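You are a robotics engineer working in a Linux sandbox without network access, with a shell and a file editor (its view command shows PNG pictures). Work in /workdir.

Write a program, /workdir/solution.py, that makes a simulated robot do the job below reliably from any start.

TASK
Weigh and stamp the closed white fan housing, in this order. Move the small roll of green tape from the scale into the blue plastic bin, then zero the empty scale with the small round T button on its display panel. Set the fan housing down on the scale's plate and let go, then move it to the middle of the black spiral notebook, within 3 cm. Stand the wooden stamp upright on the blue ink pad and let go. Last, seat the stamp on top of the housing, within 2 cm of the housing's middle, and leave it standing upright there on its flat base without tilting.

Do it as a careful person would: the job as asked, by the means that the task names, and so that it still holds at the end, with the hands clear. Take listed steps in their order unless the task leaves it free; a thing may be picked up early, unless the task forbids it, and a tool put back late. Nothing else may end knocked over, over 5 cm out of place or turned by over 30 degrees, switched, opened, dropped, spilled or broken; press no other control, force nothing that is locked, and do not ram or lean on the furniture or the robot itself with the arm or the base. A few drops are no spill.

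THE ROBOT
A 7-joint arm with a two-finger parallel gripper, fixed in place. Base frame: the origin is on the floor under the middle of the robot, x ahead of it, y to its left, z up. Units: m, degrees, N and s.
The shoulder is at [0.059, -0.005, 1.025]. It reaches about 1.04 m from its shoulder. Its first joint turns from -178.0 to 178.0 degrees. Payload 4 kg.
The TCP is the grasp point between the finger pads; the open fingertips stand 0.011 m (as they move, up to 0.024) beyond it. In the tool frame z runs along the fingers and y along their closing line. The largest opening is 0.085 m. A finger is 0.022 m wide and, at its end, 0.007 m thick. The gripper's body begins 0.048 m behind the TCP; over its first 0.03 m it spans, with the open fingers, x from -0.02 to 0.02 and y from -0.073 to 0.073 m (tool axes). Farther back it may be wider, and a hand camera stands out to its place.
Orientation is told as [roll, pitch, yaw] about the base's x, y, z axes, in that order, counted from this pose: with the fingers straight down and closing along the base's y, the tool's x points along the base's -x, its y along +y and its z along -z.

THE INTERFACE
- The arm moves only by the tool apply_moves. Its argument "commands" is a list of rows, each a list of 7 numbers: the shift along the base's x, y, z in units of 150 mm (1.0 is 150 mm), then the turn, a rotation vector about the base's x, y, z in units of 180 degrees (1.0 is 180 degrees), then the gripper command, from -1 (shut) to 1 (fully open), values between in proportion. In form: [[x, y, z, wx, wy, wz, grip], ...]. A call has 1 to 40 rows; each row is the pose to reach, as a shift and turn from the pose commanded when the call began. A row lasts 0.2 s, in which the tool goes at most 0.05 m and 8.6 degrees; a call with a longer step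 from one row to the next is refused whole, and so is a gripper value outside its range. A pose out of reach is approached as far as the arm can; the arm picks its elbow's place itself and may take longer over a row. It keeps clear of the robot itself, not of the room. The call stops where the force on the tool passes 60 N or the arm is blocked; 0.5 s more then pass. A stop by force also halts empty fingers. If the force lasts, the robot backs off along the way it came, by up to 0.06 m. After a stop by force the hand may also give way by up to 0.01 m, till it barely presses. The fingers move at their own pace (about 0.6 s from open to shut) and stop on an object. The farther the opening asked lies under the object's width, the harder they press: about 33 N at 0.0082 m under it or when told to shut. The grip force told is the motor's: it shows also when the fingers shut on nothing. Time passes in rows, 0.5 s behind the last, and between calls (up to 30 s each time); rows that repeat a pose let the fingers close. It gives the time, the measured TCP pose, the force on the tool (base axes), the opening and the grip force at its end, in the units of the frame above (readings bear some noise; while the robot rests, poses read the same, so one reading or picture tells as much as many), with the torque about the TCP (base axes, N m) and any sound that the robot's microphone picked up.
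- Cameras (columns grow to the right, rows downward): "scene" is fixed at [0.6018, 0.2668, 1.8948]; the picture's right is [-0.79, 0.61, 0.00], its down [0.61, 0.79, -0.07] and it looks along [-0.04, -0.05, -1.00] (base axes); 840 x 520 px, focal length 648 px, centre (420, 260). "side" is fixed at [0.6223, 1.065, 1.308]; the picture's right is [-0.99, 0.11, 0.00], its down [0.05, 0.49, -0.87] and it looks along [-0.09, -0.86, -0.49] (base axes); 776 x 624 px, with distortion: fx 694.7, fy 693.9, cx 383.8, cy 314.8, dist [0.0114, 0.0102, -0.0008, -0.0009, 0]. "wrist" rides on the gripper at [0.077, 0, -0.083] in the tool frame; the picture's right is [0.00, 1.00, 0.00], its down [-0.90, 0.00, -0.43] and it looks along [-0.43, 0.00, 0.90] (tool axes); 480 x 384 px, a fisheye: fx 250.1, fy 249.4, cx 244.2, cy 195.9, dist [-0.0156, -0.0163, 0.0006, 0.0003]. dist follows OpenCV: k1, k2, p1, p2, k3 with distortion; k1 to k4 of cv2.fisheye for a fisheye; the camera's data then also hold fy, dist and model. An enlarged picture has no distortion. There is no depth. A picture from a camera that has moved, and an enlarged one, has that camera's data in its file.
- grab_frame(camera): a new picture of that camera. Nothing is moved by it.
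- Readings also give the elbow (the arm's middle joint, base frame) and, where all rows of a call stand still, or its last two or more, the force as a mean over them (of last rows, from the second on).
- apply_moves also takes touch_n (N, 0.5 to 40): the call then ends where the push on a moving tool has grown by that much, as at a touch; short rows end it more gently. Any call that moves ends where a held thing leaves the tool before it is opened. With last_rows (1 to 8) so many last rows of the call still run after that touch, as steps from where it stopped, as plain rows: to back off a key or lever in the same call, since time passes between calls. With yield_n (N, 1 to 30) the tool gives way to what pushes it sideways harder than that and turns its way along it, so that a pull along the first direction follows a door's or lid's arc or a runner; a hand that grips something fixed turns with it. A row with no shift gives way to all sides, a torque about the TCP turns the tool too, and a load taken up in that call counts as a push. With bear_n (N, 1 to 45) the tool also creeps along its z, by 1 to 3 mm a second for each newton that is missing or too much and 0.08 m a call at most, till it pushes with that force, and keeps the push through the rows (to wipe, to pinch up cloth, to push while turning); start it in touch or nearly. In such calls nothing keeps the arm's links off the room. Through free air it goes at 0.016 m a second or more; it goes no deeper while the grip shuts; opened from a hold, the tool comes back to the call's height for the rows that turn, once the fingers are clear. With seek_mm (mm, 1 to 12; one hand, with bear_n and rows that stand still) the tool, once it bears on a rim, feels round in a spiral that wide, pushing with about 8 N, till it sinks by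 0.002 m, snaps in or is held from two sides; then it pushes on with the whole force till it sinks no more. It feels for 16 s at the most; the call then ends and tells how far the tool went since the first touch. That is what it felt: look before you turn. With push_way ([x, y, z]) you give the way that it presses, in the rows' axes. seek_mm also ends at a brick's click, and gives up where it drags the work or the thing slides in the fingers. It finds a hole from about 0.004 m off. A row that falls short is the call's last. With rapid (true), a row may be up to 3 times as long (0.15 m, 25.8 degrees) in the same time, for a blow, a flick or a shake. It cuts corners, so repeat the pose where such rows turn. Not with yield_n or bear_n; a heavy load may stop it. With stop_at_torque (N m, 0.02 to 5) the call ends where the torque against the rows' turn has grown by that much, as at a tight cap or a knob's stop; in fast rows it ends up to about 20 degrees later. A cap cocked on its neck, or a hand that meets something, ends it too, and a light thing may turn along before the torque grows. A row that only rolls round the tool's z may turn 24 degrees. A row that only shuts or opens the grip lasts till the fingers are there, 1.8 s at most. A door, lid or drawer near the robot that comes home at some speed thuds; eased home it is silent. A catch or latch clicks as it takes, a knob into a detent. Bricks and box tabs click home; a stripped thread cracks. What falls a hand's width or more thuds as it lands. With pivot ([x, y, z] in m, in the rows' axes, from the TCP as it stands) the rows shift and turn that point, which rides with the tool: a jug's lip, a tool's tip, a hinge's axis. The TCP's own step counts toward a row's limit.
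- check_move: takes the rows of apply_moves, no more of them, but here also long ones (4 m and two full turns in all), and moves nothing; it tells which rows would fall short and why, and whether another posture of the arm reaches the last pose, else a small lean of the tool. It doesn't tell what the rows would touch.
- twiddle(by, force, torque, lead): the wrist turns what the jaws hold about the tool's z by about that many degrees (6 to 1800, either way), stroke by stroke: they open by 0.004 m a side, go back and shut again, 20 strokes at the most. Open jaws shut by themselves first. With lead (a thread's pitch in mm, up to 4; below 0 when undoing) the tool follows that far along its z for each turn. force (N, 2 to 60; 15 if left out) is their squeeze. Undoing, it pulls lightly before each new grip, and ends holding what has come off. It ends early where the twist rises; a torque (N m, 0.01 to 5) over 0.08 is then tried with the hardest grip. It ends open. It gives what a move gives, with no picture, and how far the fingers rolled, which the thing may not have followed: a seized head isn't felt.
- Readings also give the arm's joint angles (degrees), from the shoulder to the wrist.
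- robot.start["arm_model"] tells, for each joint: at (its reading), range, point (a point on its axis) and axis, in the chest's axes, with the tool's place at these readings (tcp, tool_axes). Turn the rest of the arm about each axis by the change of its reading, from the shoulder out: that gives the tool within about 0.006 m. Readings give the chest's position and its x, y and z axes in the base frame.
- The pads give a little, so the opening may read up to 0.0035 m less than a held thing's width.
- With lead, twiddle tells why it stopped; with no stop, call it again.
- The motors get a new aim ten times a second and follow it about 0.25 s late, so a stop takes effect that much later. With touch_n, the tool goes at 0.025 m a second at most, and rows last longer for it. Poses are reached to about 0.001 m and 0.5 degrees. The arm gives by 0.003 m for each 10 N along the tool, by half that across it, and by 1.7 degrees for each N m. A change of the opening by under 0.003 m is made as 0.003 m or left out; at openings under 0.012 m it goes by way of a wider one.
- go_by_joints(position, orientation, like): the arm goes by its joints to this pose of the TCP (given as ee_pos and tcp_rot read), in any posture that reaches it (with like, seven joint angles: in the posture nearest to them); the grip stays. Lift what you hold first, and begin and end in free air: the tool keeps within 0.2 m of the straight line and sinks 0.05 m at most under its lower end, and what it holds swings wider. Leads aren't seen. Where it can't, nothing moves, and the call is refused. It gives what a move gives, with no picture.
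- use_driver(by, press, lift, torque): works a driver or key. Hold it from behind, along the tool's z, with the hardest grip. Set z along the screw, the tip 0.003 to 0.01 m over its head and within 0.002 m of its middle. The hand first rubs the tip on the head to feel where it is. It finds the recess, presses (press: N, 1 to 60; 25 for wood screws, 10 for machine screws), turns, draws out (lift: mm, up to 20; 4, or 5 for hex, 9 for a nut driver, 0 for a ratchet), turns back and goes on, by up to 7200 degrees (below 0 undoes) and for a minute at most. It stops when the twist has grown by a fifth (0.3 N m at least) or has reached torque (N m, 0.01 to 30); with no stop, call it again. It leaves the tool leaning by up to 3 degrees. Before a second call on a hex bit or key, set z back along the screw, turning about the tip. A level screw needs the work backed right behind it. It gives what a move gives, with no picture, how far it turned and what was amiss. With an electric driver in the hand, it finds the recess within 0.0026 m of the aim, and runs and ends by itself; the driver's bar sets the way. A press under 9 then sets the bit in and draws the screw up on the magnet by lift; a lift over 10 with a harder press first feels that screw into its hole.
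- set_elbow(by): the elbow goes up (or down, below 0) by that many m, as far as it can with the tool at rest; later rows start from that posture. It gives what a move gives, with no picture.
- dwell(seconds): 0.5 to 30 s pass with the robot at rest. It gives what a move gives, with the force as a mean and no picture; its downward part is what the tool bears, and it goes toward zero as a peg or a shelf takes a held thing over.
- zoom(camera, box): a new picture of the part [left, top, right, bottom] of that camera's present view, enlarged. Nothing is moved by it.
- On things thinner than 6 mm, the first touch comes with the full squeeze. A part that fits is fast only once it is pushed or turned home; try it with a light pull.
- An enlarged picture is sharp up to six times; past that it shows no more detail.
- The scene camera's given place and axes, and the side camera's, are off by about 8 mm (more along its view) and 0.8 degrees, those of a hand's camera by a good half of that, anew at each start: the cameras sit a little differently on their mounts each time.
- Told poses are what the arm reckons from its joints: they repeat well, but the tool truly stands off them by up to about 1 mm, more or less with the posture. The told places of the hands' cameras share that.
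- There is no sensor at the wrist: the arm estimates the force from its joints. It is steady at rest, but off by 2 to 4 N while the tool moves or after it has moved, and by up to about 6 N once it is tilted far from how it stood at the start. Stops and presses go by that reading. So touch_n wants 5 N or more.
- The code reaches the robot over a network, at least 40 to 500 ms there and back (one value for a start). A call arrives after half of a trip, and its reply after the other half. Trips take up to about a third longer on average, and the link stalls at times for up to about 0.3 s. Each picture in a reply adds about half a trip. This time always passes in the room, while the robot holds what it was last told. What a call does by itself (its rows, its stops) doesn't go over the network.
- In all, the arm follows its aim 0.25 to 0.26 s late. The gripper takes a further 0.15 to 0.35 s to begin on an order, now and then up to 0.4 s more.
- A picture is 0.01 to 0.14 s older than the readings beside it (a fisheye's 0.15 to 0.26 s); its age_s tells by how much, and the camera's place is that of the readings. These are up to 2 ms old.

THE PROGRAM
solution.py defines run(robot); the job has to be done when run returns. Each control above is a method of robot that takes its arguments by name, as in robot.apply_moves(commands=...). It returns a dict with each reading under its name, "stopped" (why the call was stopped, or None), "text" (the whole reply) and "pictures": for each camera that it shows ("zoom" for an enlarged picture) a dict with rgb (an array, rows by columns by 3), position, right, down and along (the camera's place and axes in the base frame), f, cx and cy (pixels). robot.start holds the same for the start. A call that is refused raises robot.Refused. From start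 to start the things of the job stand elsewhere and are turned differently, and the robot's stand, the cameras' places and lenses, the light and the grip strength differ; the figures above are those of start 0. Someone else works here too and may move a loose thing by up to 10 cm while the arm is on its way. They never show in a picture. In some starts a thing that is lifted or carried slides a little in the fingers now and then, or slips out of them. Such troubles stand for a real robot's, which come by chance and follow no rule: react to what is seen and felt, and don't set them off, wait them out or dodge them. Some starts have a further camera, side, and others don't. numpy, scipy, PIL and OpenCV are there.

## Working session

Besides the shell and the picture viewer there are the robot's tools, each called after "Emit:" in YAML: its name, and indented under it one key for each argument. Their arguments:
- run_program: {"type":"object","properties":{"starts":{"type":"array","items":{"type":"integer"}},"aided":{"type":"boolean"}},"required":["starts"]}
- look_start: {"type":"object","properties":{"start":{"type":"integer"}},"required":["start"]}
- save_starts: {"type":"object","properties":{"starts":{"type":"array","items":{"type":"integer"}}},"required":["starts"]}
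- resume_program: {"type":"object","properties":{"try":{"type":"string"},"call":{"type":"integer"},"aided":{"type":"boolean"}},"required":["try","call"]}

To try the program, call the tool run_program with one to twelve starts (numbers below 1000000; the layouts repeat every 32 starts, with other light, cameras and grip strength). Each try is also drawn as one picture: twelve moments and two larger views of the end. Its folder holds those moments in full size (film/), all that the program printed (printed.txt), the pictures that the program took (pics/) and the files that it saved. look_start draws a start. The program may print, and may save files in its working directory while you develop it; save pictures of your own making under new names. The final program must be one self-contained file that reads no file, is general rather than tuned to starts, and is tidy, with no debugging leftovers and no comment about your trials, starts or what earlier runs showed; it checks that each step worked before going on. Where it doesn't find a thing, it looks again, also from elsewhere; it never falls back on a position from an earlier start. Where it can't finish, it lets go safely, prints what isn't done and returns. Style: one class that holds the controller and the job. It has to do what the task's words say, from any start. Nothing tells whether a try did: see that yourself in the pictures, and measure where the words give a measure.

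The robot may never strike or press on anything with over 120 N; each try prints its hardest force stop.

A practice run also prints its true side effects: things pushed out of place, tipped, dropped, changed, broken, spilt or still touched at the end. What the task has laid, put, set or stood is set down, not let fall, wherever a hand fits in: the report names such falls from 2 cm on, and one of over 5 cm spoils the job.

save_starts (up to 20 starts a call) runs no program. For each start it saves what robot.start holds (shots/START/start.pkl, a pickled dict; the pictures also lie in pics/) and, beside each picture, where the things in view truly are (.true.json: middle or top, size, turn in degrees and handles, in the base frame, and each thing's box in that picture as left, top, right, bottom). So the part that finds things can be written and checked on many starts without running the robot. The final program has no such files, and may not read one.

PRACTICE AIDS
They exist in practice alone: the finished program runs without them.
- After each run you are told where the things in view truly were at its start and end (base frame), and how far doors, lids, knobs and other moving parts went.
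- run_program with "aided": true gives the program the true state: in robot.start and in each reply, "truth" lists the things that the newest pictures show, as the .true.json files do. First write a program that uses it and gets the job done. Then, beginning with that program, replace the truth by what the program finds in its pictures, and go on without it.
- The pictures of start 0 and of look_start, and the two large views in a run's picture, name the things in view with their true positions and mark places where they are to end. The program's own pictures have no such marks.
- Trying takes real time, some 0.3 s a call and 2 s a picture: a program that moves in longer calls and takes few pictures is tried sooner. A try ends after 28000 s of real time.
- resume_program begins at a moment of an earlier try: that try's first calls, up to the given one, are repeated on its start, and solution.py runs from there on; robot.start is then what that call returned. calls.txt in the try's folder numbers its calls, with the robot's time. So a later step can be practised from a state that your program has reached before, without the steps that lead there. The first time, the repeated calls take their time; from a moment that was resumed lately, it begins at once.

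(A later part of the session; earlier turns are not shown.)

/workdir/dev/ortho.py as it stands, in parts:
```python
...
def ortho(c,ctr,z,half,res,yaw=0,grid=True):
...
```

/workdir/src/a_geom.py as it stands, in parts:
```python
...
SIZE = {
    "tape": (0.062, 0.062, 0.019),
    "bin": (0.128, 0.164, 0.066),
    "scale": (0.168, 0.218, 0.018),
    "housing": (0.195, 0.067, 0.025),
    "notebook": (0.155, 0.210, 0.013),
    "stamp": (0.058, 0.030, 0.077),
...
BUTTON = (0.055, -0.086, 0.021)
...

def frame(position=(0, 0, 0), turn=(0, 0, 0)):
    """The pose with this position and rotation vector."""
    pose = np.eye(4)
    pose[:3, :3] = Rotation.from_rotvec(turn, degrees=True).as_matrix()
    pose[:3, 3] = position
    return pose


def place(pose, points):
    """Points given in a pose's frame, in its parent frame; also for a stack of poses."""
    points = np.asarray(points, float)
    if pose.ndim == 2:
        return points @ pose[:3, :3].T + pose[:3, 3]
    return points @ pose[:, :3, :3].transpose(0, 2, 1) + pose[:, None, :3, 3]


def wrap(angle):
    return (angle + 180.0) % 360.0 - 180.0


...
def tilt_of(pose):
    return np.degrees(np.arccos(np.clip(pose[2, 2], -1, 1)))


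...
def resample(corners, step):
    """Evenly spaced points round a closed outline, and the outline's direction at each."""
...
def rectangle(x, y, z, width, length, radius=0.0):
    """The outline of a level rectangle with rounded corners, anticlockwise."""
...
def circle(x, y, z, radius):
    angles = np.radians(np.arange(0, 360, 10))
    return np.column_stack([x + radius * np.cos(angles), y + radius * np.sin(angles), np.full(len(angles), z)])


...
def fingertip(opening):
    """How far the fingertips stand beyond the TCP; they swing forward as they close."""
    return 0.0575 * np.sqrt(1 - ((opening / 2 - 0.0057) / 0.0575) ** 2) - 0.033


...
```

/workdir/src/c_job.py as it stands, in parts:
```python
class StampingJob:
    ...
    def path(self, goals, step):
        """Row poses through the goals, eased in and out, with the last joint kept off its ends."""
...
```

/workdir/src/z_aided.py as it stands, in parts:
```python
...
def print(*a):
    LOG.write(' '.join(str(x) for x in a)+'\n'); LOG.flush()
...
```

View /workdir/dev/m.png

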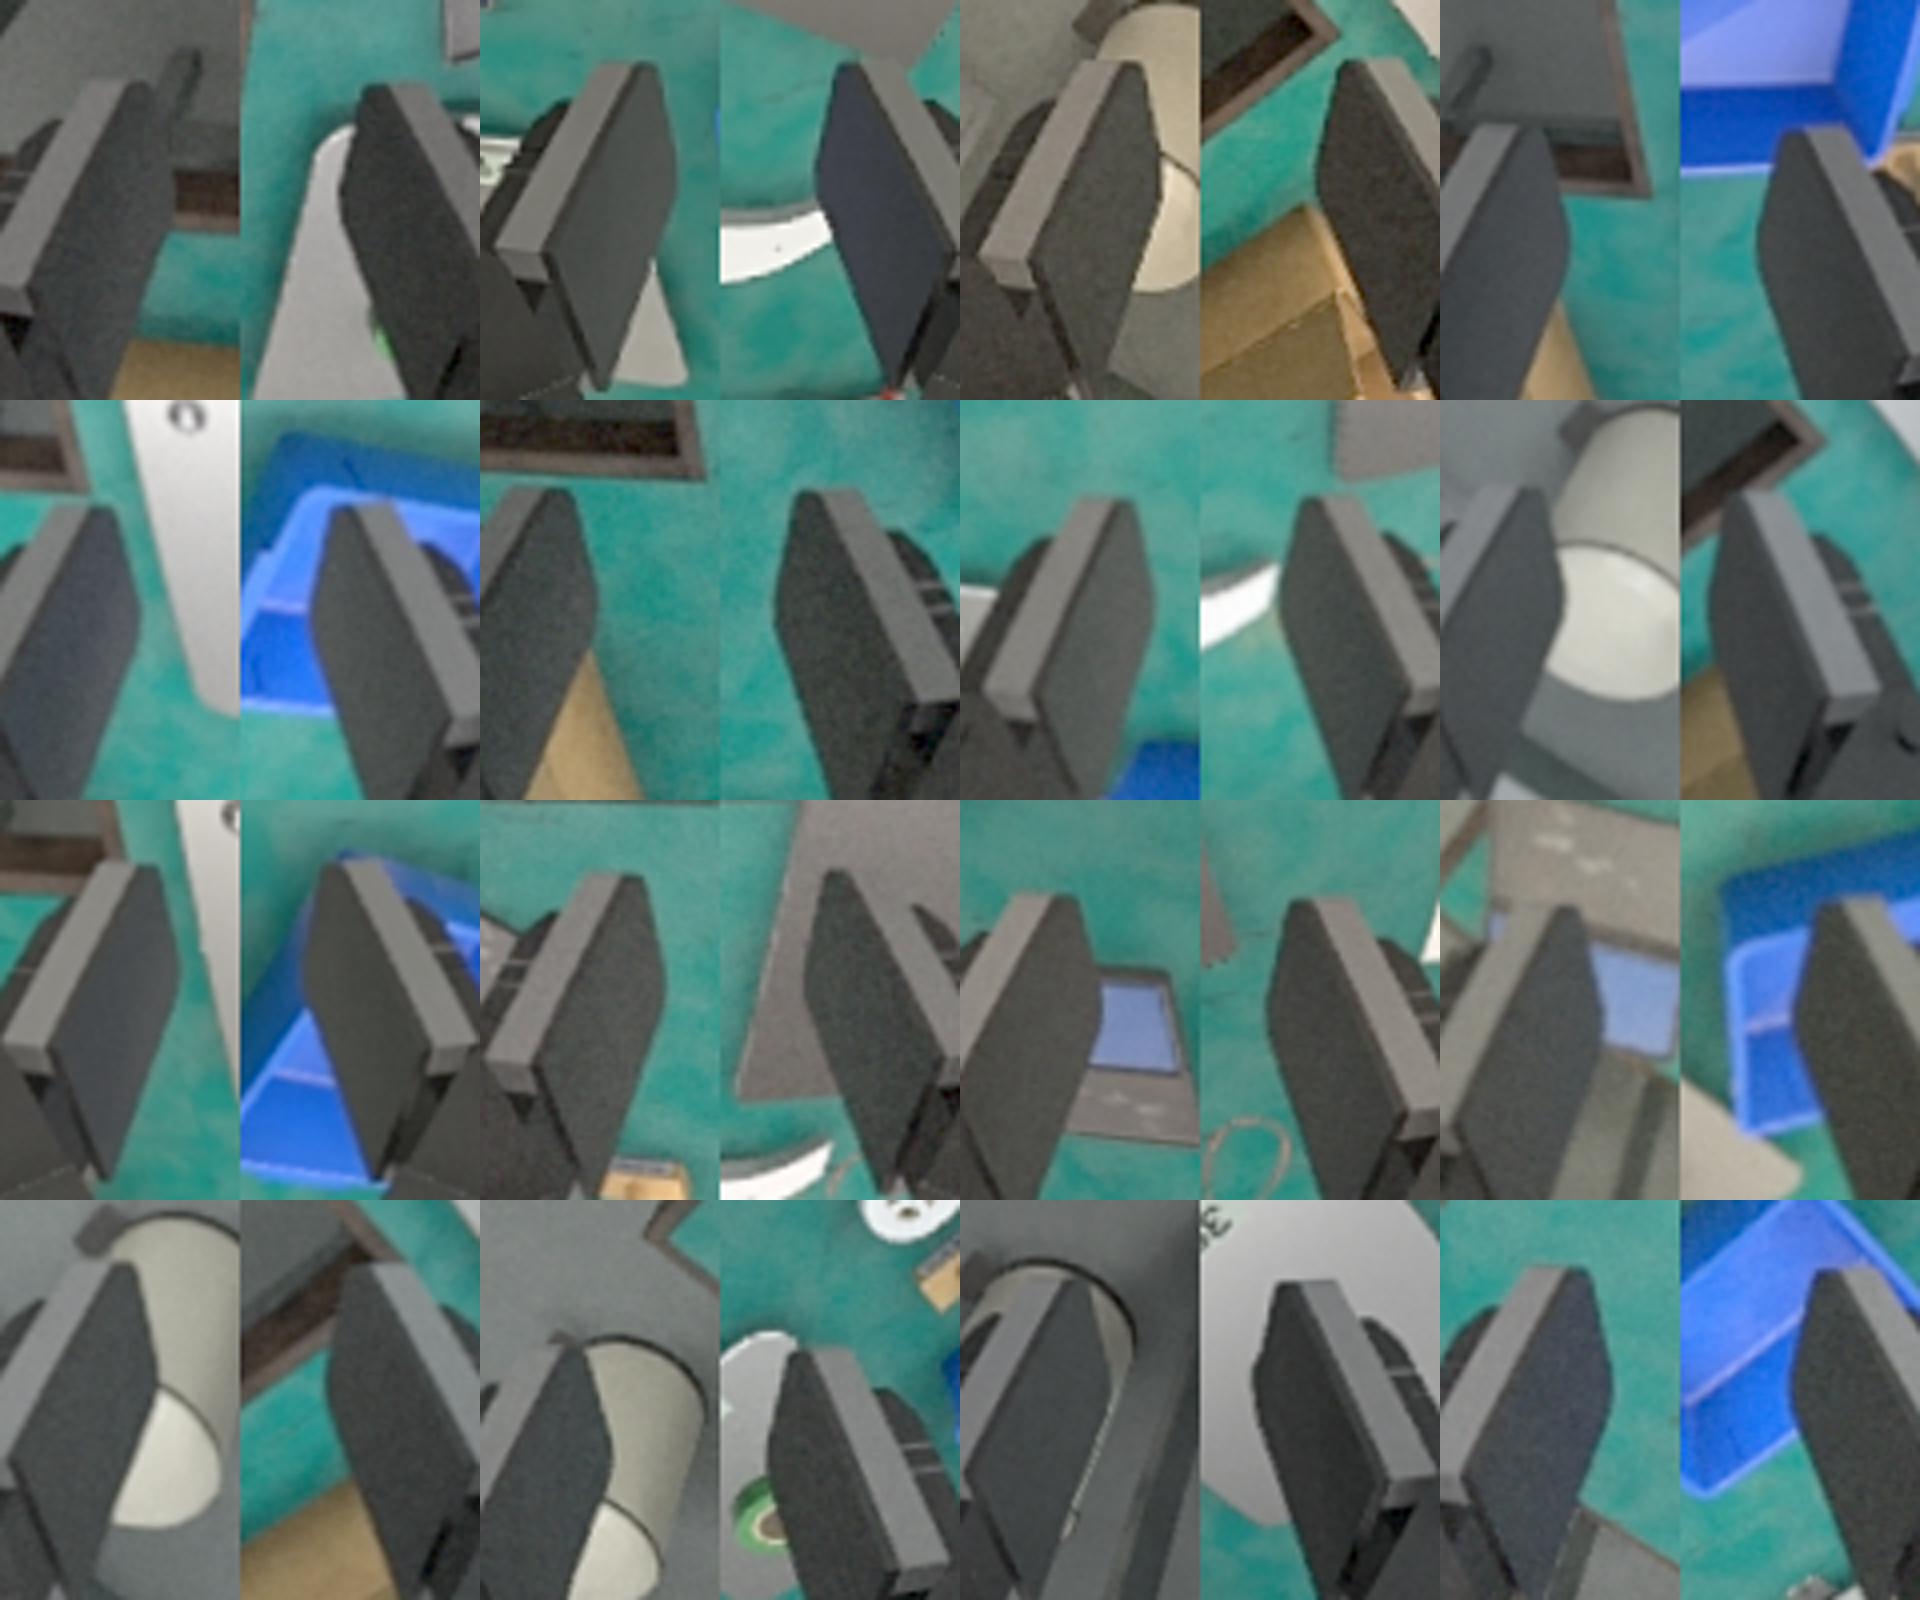

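```bash
cd /workdir && python - <<'E'
import pickle,cv2,numpy as np,sys
sys.path.insert(0,'dev'); from ortho import *
L=pickle.load(open('runs/005_start0/log.pkl','rb'))
e=[x for x in L if x['tag']=='housing'][0]; print(e['T'].keys()); t=e['T']['closed fan housing']; print(t)
a=ortho(e['zoom'],t['centre'],0.784,0.11,0.00014,t['yaw'])[450:1100]
e=[x for x in L if x['tag']=='housing2'][0]; b=cv2.resize(e['zoom']['rgb'][:,:,::-1],(785,628))
e=[x for x in L if x['tag']=='stamp2'][0]; c=cv2.resize(e['zoom']['rgb'][:,:,::-1],(786,628))
cv2.imwrite('dev/m.png',np.vstack([a,np.hstack([b,c])[:,:a.shape[1]]]))
E
```

```text
dict_keys(['insulating tape', 'parts bin', 'bench scale tare button', 'closed fan housing', 'bench scale pan_top', 'log book', 'rubber stamp', 'ink pad_top', 'ink pad', 'packing carton front flap', 'bench scale', 'emergency stop', 'speed dial', 'stop button', 'reset button', 'packing carton left flap', 'start button', 'fan wheel', 'main switch', 'cell tester plug', 'run button', 'green-ringed battery plug', 'battery lead', 'mode dial', 'green-ringed battery', 'power switch'])
{'name': 'closed fan housing', 'centre': [0.694, 0.421, 0.773], 'size': [0.195, 0.067, 0.025], 'yaw': -90.0, 'tilt': 0, 'foot_top_z': [0.76, 0.785]}
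```

View /workdir/dev/m.png

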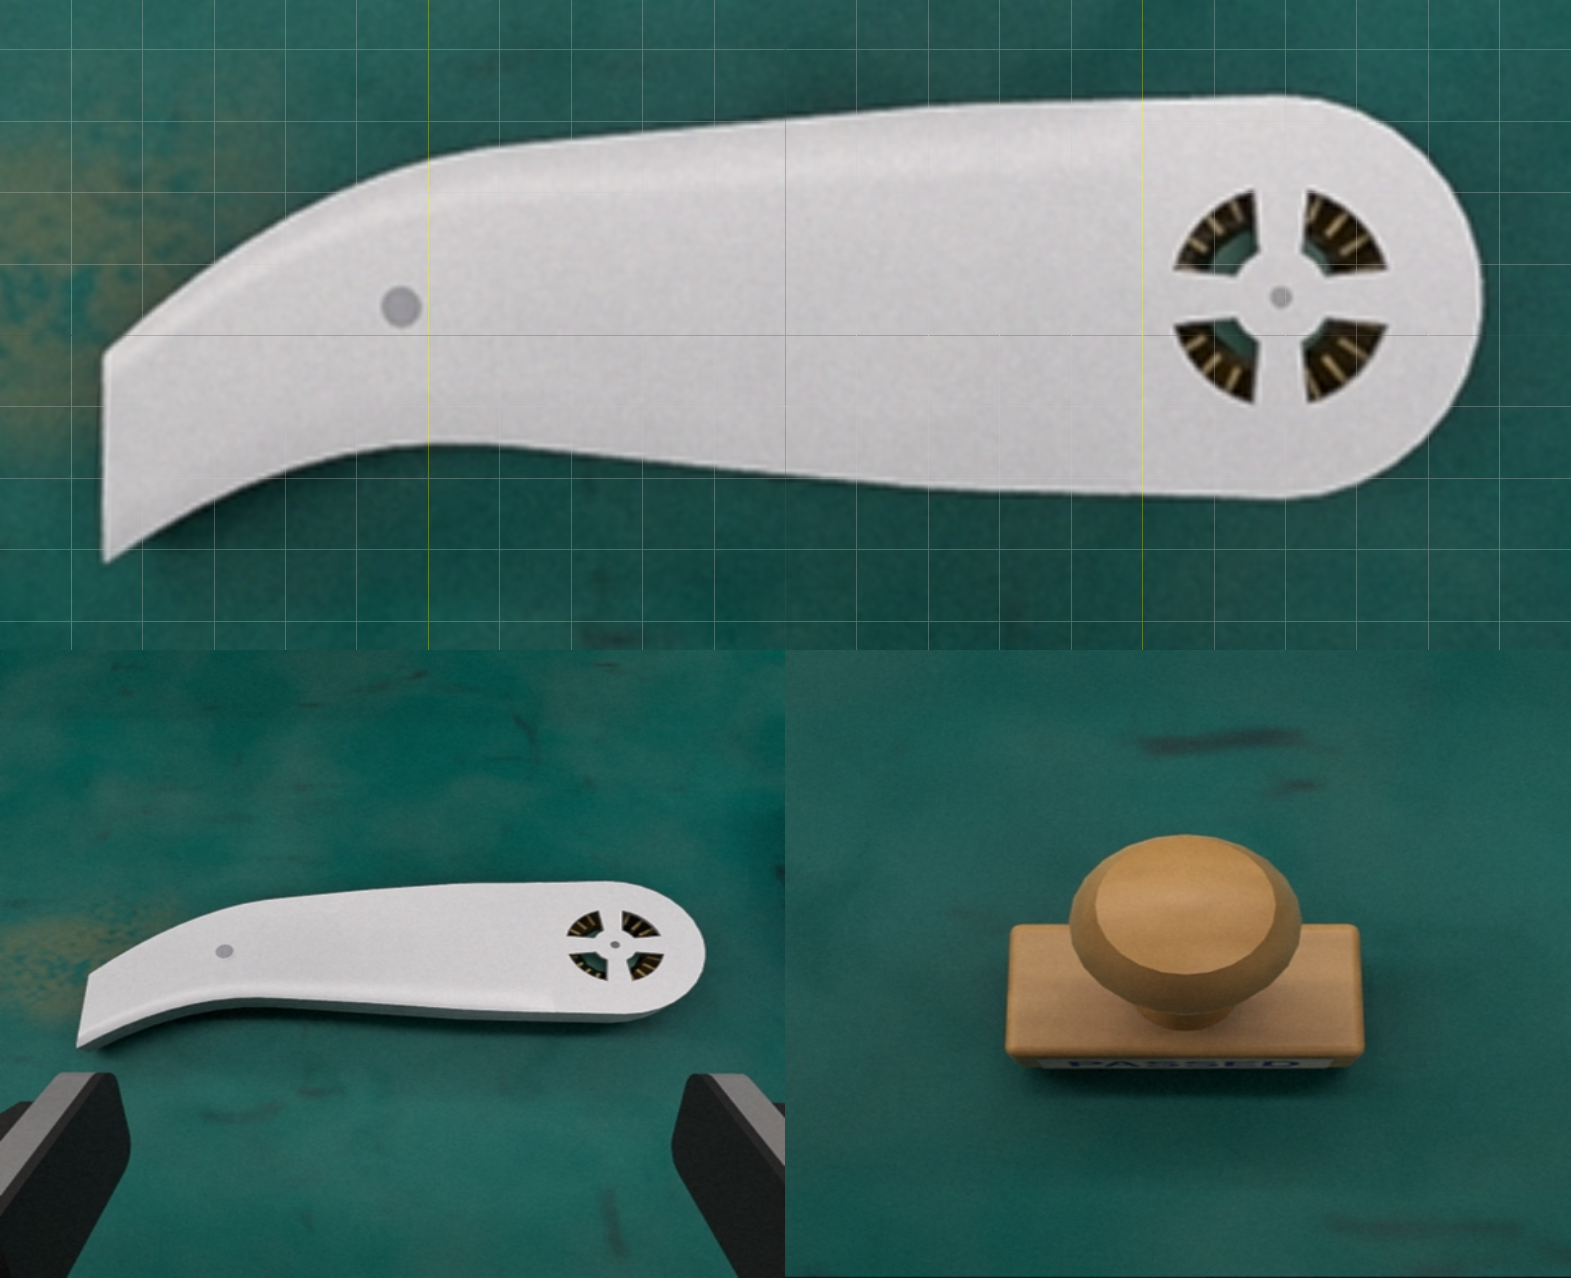

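```bash
cd /workdir && cat > src/b_vision.py <<'E'


# ------------------------------------------------------------------------------------------ vision

GREEN, BLUE, WOOD, PLAIN, WHITE, DARK, SPOT, SMOOTH, EDGE_COS, EDGE_SIN = range(10)


def patch(x, y, z, width, length, columns, rows):
    """A level grid of points."""
    return np.array([(x + dx * width, y + dy * length, z) for dx, dy in
                     product(np.linspace(-0.5, 0.5, columns), np.linspace(-0.5, 0.5, rows))])


def block(x, y, width, length, low, high, radius=0.0):
    return np.vstack([rectangle(x, y, z, width, length, radius) for z in (low, high)])


def spread(outline, step):
    return resample(outline, step)[0]


def build_models():
    """What each thing looks like, in its own frame.

    parts: convex pieces of its body; marks: outlines drawn on top of it; colours: (feature, weight, points)
    that the picture should show there, or not if the weight is negative; period: its symmetry.
    """
    x, top, left, right = np.array([
        (-0.0975, 0.014, -0.003, -0.032), (-0.08, 0.0164, 0.011, -0.023), (-0.07, 0.018, 0.017, -0.019),
        (-0.06, 0.019, 0.0215, -0.017), (-0.05, 0.021, 0.0247, -0.0155), (-0.04, 0.022, 0.0265, -0.0155),
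        (0.0, 0.0243, 0.0303, -0.0193), (0.022, 0.0244, 0.032, -0.0213), (0.069, 0.0244, 0.0336, -0.0224)]).T
    left, right = np.column_stack([x, left, top - 0.001]), np.column_stack([x, right, top - 0.001])
    fan = circle(0.069, 0.0056, 0.024, 0.028)
    shell = [np.vstack([left[a:b], right[a:b]]) for a, b in ((0, 2), (1, 4), (3, 6), (5, 9))] + [fan]
    spine = spread(np.linspace(left, right, 5)[1:4].mean(axis=0), 0.012)
    hub = frame((0.069, 0.0056, 0.0244))
    arc = np.radians(np.linspace(15, 75, 5))
    sector = np.vstack([np.column_stack([r * np.cos(arc), r * np.sin(arc), 0 * arc])[::way]
                        for r, way in ((0.0152, 1), (0.0072, -1))])
    sectors = [place(hub @ frame(turn=(0, 0, turn)), sector) for turn in range(0, 360, 90)]
    knob = np.vstack([circle(0, 0, z, r) for z, r in ((0.0465, 0.007), (0.058, 0.0135), (0.068, 0.0148),
                                                      (0.077, 0.0113))])
    lettering = patch(0.0046, 0.0454, 0.013, 0.048, 0.006, 7, 2)
    models = {
        "tape": dict(
            parts=[np.vstack([circle(0, 0, z, 0.031) for z in (0, 0.019)])],
            marks=[circle(0, 0, 0.019, 0.0203), circle(0, 0, 0.019, 0.0173)], period=1,
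            colours=[(GREEN, 2, circle(0, 0, 0.019, 0.0257)), (GREEN, -1, circle(0, 0, 0.01, 0.042)[::2]),
                     (GREEN, -1, circle(0, 0, 0.019, 0.014)[::3])]),
        "bin": dict(
            parts=[np.vstack([block(0, 0, 0.128, 0.164, 0.061, 0.066, 0.01), rectangle(0, 0, 0, 0.104, 0.139)])],
            marks=[], period=180,
            colours=[(BLUE, 2, spread(rectangle(0, 0, 0.066, 0.114, 0.150), 0.015)),
                     (BLUE, -2, spread(rectangle(0, 0, 0.05, 0.160, 0.200), 0.02))]),
        "scale": dict(
            parts=[block(0, 0, 0.168, 0.218, 0.004, 0.018, 0.018)],
            marks=[rectangle(0, 0, 0.018, 0.168, 0.218, 0.018), rectangle(0, -0.085, 0.018, 0.06, 0.024),
                   circle(*BUTTON, 0.009)], period=360,
            colours=[(PLAIN, 2, spread(rectangle(0, 0, 0.018, 0.148, 0.198, 0.01), 0.025)),
                     (PLAIN, -1, spread(rectangle(0, 0, 0.01, 0.196, 0.246), 0.03)),
                     (SPOT, 1, circle(*BUTTON, 0.006)[::6]), (DARK, -1, patch(0, 0.06, 0.018, 0.12, 0.05, 4, 2))]),
        "housing": dict(
            parts=[np.vstack([part, part * (1, 1, 0.1)]) for part in shell],
            marks=[*sectors, circle(-0.054, 0.004, 0.021, 0.0028), np.vstack([right, fan[28:], fan[:9], left[::-1]])],
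            period=360,
            colours=[(WHITE, 1.5, np.vstack([spine[spine[:, 0] < 0.05], place(hub, circle(0, 0, 0, 0.022)[::4])])),
                     (SMOOTH, 1, spine[abs(spine[:, 0]) < 0.042]),
                     (SPOT, 1.5, np.array([sector.mean(axis=0) for sector in sectors]))]),
        "notebook": dict(
            parts=[block(0.0022, 0, 0.1484, 0.2092, 0, 0.013)], marks=[], period=360,
            colours=[(DARK, 2, patch(0.002, 0, 0.013, 0.128, 0.19, 6, 6)),
                     (DARK, -1, spread(rectangle(0, 0, 0.006, 0.185, 0.24), 0.03)), (DARK, -0.7, lettering)]),
        "pad": dict(
            parts=[block(0, 0, 0.11, 0.072, 0, 0.015), block(0, 0.0725, 0.11, 0.071, 0, 0.005)],
            marks=[rectangle(0, 0, 0.014, 0.0992, 0.062)], period=360,
            colours=[(BLUE, 2, spread(rectangle(0, 0, 0.014, 0.086, 0.05), 0.014)),
                     (BLUE, -1.5, spread(rectangle(0, 0, 0.014, 0.114, 0.077), 0.018)),
                     (PLAIN, 1, patch(0, 0.073, 0.003, 0.08, 0.04, 4, 3))]),
        "stamp": dict(
            parts=[block(0, 0, 0.058, 0.028, 0.004, 0.0195), knob,
                   np.vstack([circle(0, 0, z, 0.007) for z in (0.02, 0.047)])], marks=[], period=180,
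            colours=[(WOOD, 1.5, patch(0, 0, 0.0185, 0.048, 0.018, 6, 3)), (WOOD, 1, circle(0, 0, 0.066, 0.008)[::6]),
                     (WOOD, -1.5, spread(rectangle(0, 0, 0.012, 0.082, 0.056), 0.012))]),
    }
    return {name: SimpleNamespace(**model) for name, model in models.items()}


MODELS = build_models()


def finger_marks(opening):
    """The outlines of the finger pads and of their light edge strips, in the tool frame."""
    tip, half = fingertip(opening), opening / 2
    base = tip - 0.0375
    strip = [(0.011, half + 0.0012, tip), (0.011, half + 0.0072, tip), (0.011, half + 0.0072, base),
             (0.011, half + 0.0012, base)]
    face = [(0.011, half, tip), (-0.011, half, tip), (-0.011, half, base), (0.011, half, base)]
    return SimpleNamespace(parts=[], marks=[np.array(mark) * (1, side, 1) for mark in (strip, face) for side in (1, -1)])


def ramp(value, low, high):
    return np.clip((value - low) / (high - low), 0, 1)


def make_view(picture, correction=np.eye(4)):
    """A picture without distortion, with its camera's pose and a mask of the pixels that can be used."""
    pose = frame(picture["position"])
    pose[:3, :3] = np.column_stack([picture["right"], picture["down"], picture["along"]])
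    rgb, focal, centre = picture["rgb"].astype(np.float32) / 255, picture["f"], (picture["cx"], picture["cy"])
    usable = np.ones(rgb.shape[:2], np.uint8)
    if picture.get("model") == "fisheye":
        lens = np.array([[focal, 0, centre[0]], [0, picture["fy"], centre[1]], [0, 0, 1]])
        size = (int(rgb.shape[1] * 1.75), int(rgb.shape[0] * 1.6))
        usable = cv2.circle(0 * usable, tuple(int(c) for c in centre), int(focal * 0.98), 1, -1)
        focal, centre = focal * 1.2, (size[0] / 2, size[1] / 2)
        flat = np.array([[focal, 0, centre[0]], [0, focal, centre[1]], [0, 0, 1]])
        maps = cv2.fisheye.initUndistortRectifyMap(lens, np.array(picture["dist"], float), np.eye(3), flat, size,
                                                   cv2.CV_32FC1)
        rgb, usable = cv2.remap(rgb, *maps, cv2.INTER_CUBIC).clip(0, 1), cv2.remap(usable, *maps, cv2.INTER_NEAREST)
    usable = cv2.erode(usable, np.ones((5, 5), np.uint8), borderValue=0)
    return SimpleNamespace(rgb=cv2.GaussianBlur(rgb, (0, 0), 0.8), usable=usable, pose=pose @ correction,
                           focal=focal, centre=np.array(centre))


def to_camera(view, points):
    return (points - view.pose[:3, 3]) @ view.pose[:3, :3]


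def project(view, points):
    local = to_camera(view, points)
    return view.focal * local[..., :2] / np.maximum(local[..., 2:], 0.005) + view.centre


def pixel_size(view, point):
    return max(to_camera(view, point)[2], 0.05) / view.focal


def lookup(image, pixels):
    """The image's values at pixels; outside it, those of its border."""
    rows = np.clip(pixels[..., 1] + 0.5, 0, image.shape[0] - 1).astype(int)
    return image[rows, np.clip(pixels[..., 0] + 0.5, 0, image.shape[1] - 1).astype(int)]


def silhouette(view, parts, margin=0):
    """A mask of the pixels that convex parts cover."""
    mask = np.zeros_like(view.usable)
    for part in parts:
        cv2.fillConvexPoly(mask, cv2.convexHull(project(view, part).round().astype(np.int32)), 1)
    return cv2.dilate(mask, np.ones((2 * margin + 1, 2 * margin + 1), np.uint8))


def without(view, parts, margin=3):
    """The view with what these parts hide left out."""
    return SimpleNamespace(**{**vars(view), "usable": view.usable & (1 - silhouette(view, parts, margin))})


def features(view, pixel):
    """Maps from -1 to 1 of each colour class, and of the edges' direction; 0 where the view is hidden."""
    hue, saturation, value = cv2.split(cv2.cvtColor(view.rgb, cv2.COLOR_RGB2HSV))
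    saturation = saturation * value / (value + 0.05)
    coloured = ramp(saturation, 0.14, 0.28)
    plain = ramp(saturation, 0.38, 0.22)
    width = 2 * int(0.012 / pixel) + 1
    around = cv2.morphologyEx(value, cv2.MORPH_CLOSE, np.ones((width, width), np.uint8))
    blur = max(0.002 / pixel, 1.0)
    soft = cv2.GaussianBlur(view.rgb, (0, 0), blur)
    dx, dy = (cv2.Sobel(soft, -1, *order) * blur * 0.31 for order in ((1, 0), (0, 1)))
    xx, yy, xy = (cv2.transform(square, np.ones((1, 3))) for square in (dx * dx, dy * dy, dx * dy))
    energy = xx + yy + 0.07 ** 2
    classes = [coloured * ramp(abs(wrap(hue - middle)), half + 8, half - 8)
               for middle, half in ((112, 32), (226, 24), (32, 16))]
    classes += [plain, plain * ramp(value, 0.45, 0.65), plain * ramp(value, 0.68, 0.5),
                ramp(value / (around + 0.02), 0.85, 0.6), 0.07 ** 2 / energy]
    maps = [2 * shade - 1 for shade in classes] + [(xx - yy) / energy, 2 * xy / energy]
    return np.stack(maps, axis=-1).astype(np.float32) * view.usable[..., None]


def contour(view, model, pose, step):
    """Points of a thing's silhouette and marks (in its frame), and the edge's normal in the picture at each."""
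    pixels = [project(view, place(pose, part)).astype(np.float32) for part in model.parts]
    corners = [cv2.convexHull(part, returnPoints=False).ravel() for part in pixels]
    points, directions = [], []
    for index, outline in enumerate([part[hull] for part, hull in zip(model.parts, corners)] + model.marks):
        along, direction = resample(outline, step)
        keep = np.ones(len(along), bool)
        if index < len(pixels) > 1:
            seen = project(view, place(pose, along))
            for other, (part, hull) in enumerate(zip(pixels, corners)):
                sides = np.roll(part[hull], -1, axis=0) - part[hull]
                inward = sides[:, ::-1] * (-1, 1) / (np.linalg.norm(sides, axis=1, keepdims=True) + 1e-9)
                depth = (seen @ inward.T - (part[hull] * inward).sum(axis=1)).min(axis=1)
                keep &= (depth < -0.3) | (other == index)
        points.append(along[keep])
        directions.append(direction[keep])
    points, directions = np.vstack(points), np.vstack(directions)
    tangent = project(view, place(pose, points + 1e-4 * directions)) - project(view, place(pose, points))
    return points, tangent[:, ::-1] * (1, -1) / (np.linalg.norm(tangent, axis=1, keepdims=True) + 1e-9)


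def edges_near(view, pixels, normals, reach):
    """For each pixel: how far along its normal the likeliest edge lies, and how clear that is (0 to 1)."""
    steps = np.arange(-int(reach) - 2, int(reach) + 3)
    line = pixels[:, None] + steps[:, None] * normals[:, None]
    profile = sum(cv2.remap(view.rgb, (line + shift * normals[:, None, ::-1] * (1, -1)).astype(np.float32), None,
                            cv2.INTER_LINEAR) for shift in (-1.5, 0, 1.5)) / 3
    slope = np.linalg.norm(profile[:, 2:] - profile[:, :-2], axis=-1)
    before, at, after = slope[:, :-2], slope[:, 1:-1], slope[:, 2:]
    clear = at ** 2 / (at ** 2 + 0.05 ** 2) * ((at >= before) & (at > after))
    rank = clear * at ** 0.3 * np.exp(-(steps[2:-2] / reach) ** 2)
    best = (np.arange(len(pixels)), rank.argmax(axis=1))
    fraction = (after - before)[best] / np.maximum(2 * (2 * at - before - after)[best], 1e-6)
    return steps[2:-2][best[1]] + fraction.clip(-0.5, 0.5), clear[best] * lookup(view.usable, line).min(axis=1)


def refine(view, model, pose, leeway, reaches=(0.006, 0.005, 0.004, 0.003, 0.002, 0.002), step=0.004):
    """Fit a thing's pose to the edges in a view; leeway is how far it may shift and turn along the base's axes."""
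    start, state, leeway = pose, np.zeros(6), np.array(leeway, float)

    def posed(change):
        moved = frame(turn=change[3:] * leeway[3:]) @ start
        moved[:3, 3] = start[:3, 3] + change[:3] * leeway[:3]
        return moved

    for reach in reaches:
        reach = max(reach / pixel_size(view, pose[:3, 3]), 2.0)
        points, normals = contour(view, model, pose, step)
        pixels = project(view, place(pose, points))
        offset, clear = edges_near(view, pixels, normals, reach)
        slopes = np.column_stack([((project(view, place(posed(state + nudge), points)) - pixels) * normals).sum(axis=1)
                                  for nudge in 0.01 * np.eye(6)]) / 0.01
        change = np.zeros(6)
        for scale in (0.8, 0.5, 0.3, 0.2):
            weight = 0.3 * clear / (1 + ((offset - slopes @ change) / (scale * reach)) ** 2) ** 2
            change = np.linalg.solve(slopes.T @ (weight[:, None] * slopes) + np.eye(6),
                                     slopes.T @ (weight * offset) - state)
        state = state + change
        pose = posed(state)
    return pose


def support(view, model, pose, step=0.004):
    """The share of a thing's visible contour that lies on edges, and the share that is visible."""
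    points, normals = contour(view, model, pose, step)
    pixels = project(view, place(pose, points))
    reach = max(0.0015 / pixel_size(view, pose[:3, 3]), 1.5)
    offset, clear = edges_near(view, pixels, normals, 2 * reach)
    seen = lookup(view.usable, pixels)
    return (clear * np.exp(-(offset / reach) ** 2)).sum() / max(seen.sum(), 1), seen.mean()


def template(view, model, pose):
    """The features that a thing at a pose should show: points (in its frame), features and weights."""
    points, normals = contour(view, model, pose, 0.012)
    angle = 2 * np.arctan2(normals[:, 1], normals[:, 0])
    total = sum(abs(weight) for _, weight, _ in model.colours)
    groups = [(spots, feature, np.full(len(spots), weight / total / len(spots) / 2))
              for feature, weight, spots in model.colours]
    groups += [(points, EDGE_COS, np.cos(angle) / len(points) / 2), (points, EDGE_SIN, np.sin(angle) / len(points) / 2)]
    return (np.vstack([spots for spots, _, _ in groups]),
            np.concatenate([np.full(len(spots), feature) for spots, feature, _ in groups]),
            np.concatenate([weights for _, _, weights in groups]))


def respond(view, maps, positions, offsets, channels):
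    """The features at offsets from each of many positions."""
    local = to_camera(view, positions).astype(np.float32)[:, None] + (offsets @ view.pose[:3, :3]).astype(np.float32)
    scale = np.float32(view.focal) / np.maximum(local[..., 2], 0.005)
    column, row = (np.clip(local[..., axis] * scale + float(view.centre[axis] + 0.5), 0, maps.shape[1 - axis] - 1)
                   .astype(np.int32) for axis in (0, 1))
    return maps.ravel()[(row * maps.shape[1] + column) * maps.shape[2] + channels]


def search(view, maps, model, positions, rest, count=4):
    """The likeliest poses of a thing that rests in a given way at one of these positions, turned anyhow."""
    feature, _, spots = model.colours[0]
    likely = respond(view, maps, positions, place(rest, spots[::2]), feature).max(axis=1) > 0.2
    positions = positions[likely]
    if not len(positions):
        return []
    turns = [frame(turn=(0, 0, turn)) @ rest for turn in range(0, model.period if tilt_of(rest) < 1 else 360, 8)]
    scores = []
    for turn in turns:
        points, channels, weights = template(view, model, frame(np.median(positions, axis=0)) @ turn)
        scores.append(respond(view, maps, positions, place(turn, points), channels) @ weights)
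    scores, poses = np.array(scores), []
    for _ in range(count):
        turn, spot = np.unravel_index(scores.argmax(), scores.shape)
        poses.append(frame(positions[spot]) @ turns[turn])
        alike = abs(wrap(8.0 * (np.arange(len(turns)) - turn))) < 30
        scores[np.ix_(alike, np.linalg.norm(positions - positions[spot], axis=1) < 0.025)] = -1
    return poses


def likeness(view, maps, model, pose):
    """How well a view shows a thing at a pose, by colours and by edges (each up to 1), and how much of it is seen."""
    agreement = weights = 0
    for feature, weight, spots in model.colours:
        pixels = project(view, place(pose, spots))
        agreement += weight * lookup(maps[..., feature], pixels).mean()
        weights += abs(weight) * (lookup(view.usable, pixels).mean() + 0.05)
    return agreement / weights, *support(view, model, pose)
E
cat > dev/lib.py <<'E'
import sys,pickle,json,glob,time,numpy as np,cv2
exec(open('/workdir/src/a_geom.py').read()+open('/workdir/src/b_vision.py').read())
NAMES={'insulating tape':'tape','parts bin':'bin','closed fan housing':'housing','log book':'notebook','rubber stamp':'stamp'}
def truth_poses(truth):
    out={}
    for t in truth:
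        if t['name'] in NAMES:
            n=NAMES[t['name']]; p=frame((*t['centre'][:2],t['centre'][2]-SIZE[n][2]/2),(0,0,t['yaw']))
            if n=='bin': p=p@frame((0,-0.004,0))
            out[n]=(p,t.get('tilt',0))
        elif t['name']=='bench scale pan': out['scale']=(frame(t['top'],(0,0,t['yaw']))@frame((0,-0.018,-0.018)),0)
        elif t['name']=='ink pad' and 'top' in t: out['pad']=(frame(t['top'],(0,0,t['yaw']))@frame((0,0,-0.014)),0)
    return out
def start(s):
    d=pickle.load(open(f'/workdir/shots/{s}/start.pkl','rb'))
    d['truth']=[t for f in glob.glob(f'/workdir/shots/{s}/pics/*.true.json') for t in json.load(open(f))['things']]
    p=frame(d['ee_pos']); p[:3,:3]=Rotation.from_euler("xyz",d["tcp_rot"],degrees=True).as_matrix()*(-1,1,-1); d['pose']=p
    return d
def draw(view,items,k=1,gamma=1):
    im=(view.rgb[:,:,::-1]**gamma*255*(0.5+0.5*view.usable[...,None])).astype(np.uint8)
    im=cv2.resize(im,None,fx=k,fy=k,interpolation=cv2.INTER_CUBIC)
    for model,pose,col in items:
        p,_=contour(view,model,pose,0.003)
        for u,v in project(view,place(pose,p)): cv2.circle(im,(int(((u+.5)*k-.5)*16),int(((v+.5)*k-.5)*16)),16 if k>1 else 8,col,-1,cv2.LINE_AA,4)
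    return im
def grid(ims,nc):
    H=max(i.shape[0] for i in ims); W=max(i.shape[1] for i in ims)
    ims=[np.pad(i,((0,H-i.shape[0]),(0,W-i.shape[1]),(0,0))) for i in ims]
    while len(ims)%nc: ims.append(np.zeros_like(ims[0]))
    return np.vstack([np.hstack(ims[i:i+nc]) for i in range(0,len(ims),nc)])
E
cat > dev/cal.py <<'E'
exec(open('/workdir/dev/lib.py').read())
def calibrate(view,tool,opening):
    model=finger_marks(opening)
    maps=features(view,0.0012)
    pts,nor=contour(view,model,tool,0.003); ang=2*np.arctan2(nor[:,1],nor[:,0])
    shifts=np.array(list(product(np.arange(-0.012,0.0121,0.001),np.arange(-0.012,0.0121,0.001),np.arange(-0.012,0.0121,0.002))))@view.pose[:3,:3].T
    P=place(tool,pts)
    sc=respond(view,maps,shifts+tool[:3,3],P-tool[:3,3],EDGE_COS)@np.cos(ang)+respond(view,maps,shifts+tool[:3,3],P-tool[:3,3],EDGE_SIN)@np.sin(ang)
    p=frame(shifts[sc.argmax()])@tool
    p=refine(view,model,p,(0.004,0.004,0.004,0.3,0.3,0.3),(0.002,0.0015,0.001,0.001),0.0015)
    return p,np.linalg.inv(view.pose)@tool@np.linalg.inv(p)@view.pose,support(view,model,p,0.0015)[0]
if __name__=='__main__':
    ims=[];R=[]
    for s in range(40):
        d=start(s); v=make_view(d['pictures']['wrist']); t0=time.time()
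        p,c,q=calibrate(v,d['pose'],d['width'])
        r=[*c[:3,3]*1000,*Rotation.from_matrix(c[:3,:3]).as_rotvec(degrees=True),q]; R.append(r)
        print(s,np.round(r,2),round(time.time()-t0,2))
        if s<12:
            im=draw(v,[(finger_marks(d['width']),p,(0,0,255))],3,0.6); ims.append(np.hstack([im[990:1500,720:1050],im[990:1500,1470:1800]]))
    print(np.mean(R,0).round(2),np.std(R,0).round(2))
    cv2.imwrite('dev/m.png',grid(ims,3))
E
python dev/cal.py
```

```text
0 [-1.32  0.86  1.2  -0.03 -0.03 -0.08  0.63] 0.16
1 [-2.73  2.74 -5.55 -0.04 -0.07 -0.07  0.69] 0.1
2 [-4.79  2.87 -1.95 -0.03  0.01 -0.01  0.71] 0.08
3 [ 2.72 -3.21  6.72 -0.02  0.04 -0.01  0.67] 0.08
4 [ 2.77 -1.21  2.72 -0.04  0.08  0.12  0.71] 0.08
5 [5.45 1.18 3.6  0.01 0.06 0.05 0.68] 0.08
6 [-2.14 -2.79 -7.45 -0.03  0.11  0.1   0.67] 0.08
7 [ 6.7  -0.57 -3.51  0.02 -0.03 -0.13  0.65] 0.08
8 [ 0.57  2.03 -8.   -0.05  0.04  0.02  0.7 ] 0.08
9 [-1.42  1.69 -5.36 -0.03  0.11  0.18  0.69] 0.08
10 [ 3.15 -0.75  1.33 -0.06 -0.01 -0.06  0.7 ] 0.08
11 [-1.63 -0.9   5.97 -0.04  0.12  0.2   0.67] 0.1
12 [ 0.31  3.43  0.91  0.01  0.04 -0.13  0.7 ] 0.08
13 [ 5.14 -6.9   0.89 -0.    0.1   0.14  0.69] 0.08
14 [ 3.35  0.87 -3.36 -0.05  0.06 -0.04  0.68] 0.08
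15 [-1.58  2.9   3.44 -0.05 -0.   -0.09  0.7 ] 0.08
16 [ 4.02 -1.61  3.16 -0.05 -0.01 -0.07  0.71] 0.08
17 [ 1.23 -1.29  9.91 -0.04 -0.16 -0.28  0.66] 0.08
18 [-0.05  3.32 -5.62 -0.02  0.02  0.06  0.58] 0.08
19 [-0.03  3.46  3.65 -0.04  0.15  0.22  0.68] 0.12
20 [-3.   -1.89 -1.67 -0.01 -0.02  0.01  0.64] 0.08
21 [ 1.210e+00 -4.500e+00 -1.351e+01 -1.000e-02  4.000e-02 -2.000e-02
  6.800e-01] 0.08
22 [-0.99 -2.27 -5.53 -0.03  0.12  0.15  0.72] 0.08
23 [-0.24  3.2   0.78 -0.03  0.04  0.06  0.69] 0.08
24 [ 0.41  1.91  0.66 -0.03 -0.11 -0.27  0.69] 0.08
25 [-0.37  0.07  3.58 -0.04  0.03 -0.07  0.7 ] 0.08
26 [-2.71 -0.87 -8.01 -0.05 -0.02 -0.01  0.7 ] 0.08
27 [ 3.4   3.94  2.6  -0.04  0.04  0.11  0.66] 0.08
28 [-5.63 -4.59  1.89 -0.05  0.16  0.1   0.69] 0.08
29 [ 1.74 -4.78  0.1  -0.01 -0.11 -0.24  0.66] 0.08
30 [-1.33  2.42 -8.49 -0.01  0.03  0.1   0.69] 0.08
31 [-1.85 -0.58  5.11 -0.01  0.02 -0.09  0.65] 0.08
32 [-1.52  0.15  5.59 -0.03 -0.01  0.01  0.71] 0.08
33 [-1.57 -5.6  -0.28 -0.05  0.07  0.01  0.7 ] 0.08
34 [ 0.69 -1.92  3.09 -0.02  0.02  0.06  0.6 ] 0.08
35 [ 0.26 -3.85  0.92 -0.05 -0.09 -0.07  0.7 ] 0.08
36 [ 0.21  1.06  1.41 -0.01 -0.08 -0.19  0.72] 0.08
37 [-1.43  3.67  6.81 -0.03  0.01 -0.12  0.7 ] 0.09
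38 [ 0.31  0.42  5.49 -0.02 -0.02 -0.12  0.69] 0.09
39 [-0.34 -0.85 -2.56 -0.02 -0.03 -0.02  0.71] 0.09
[ 0.17 -0.22  0.02 -0.03  0.02 -0.01  0.68] [2.63 2.8  5.02 0.02 0.07 0.12 0.03]
```

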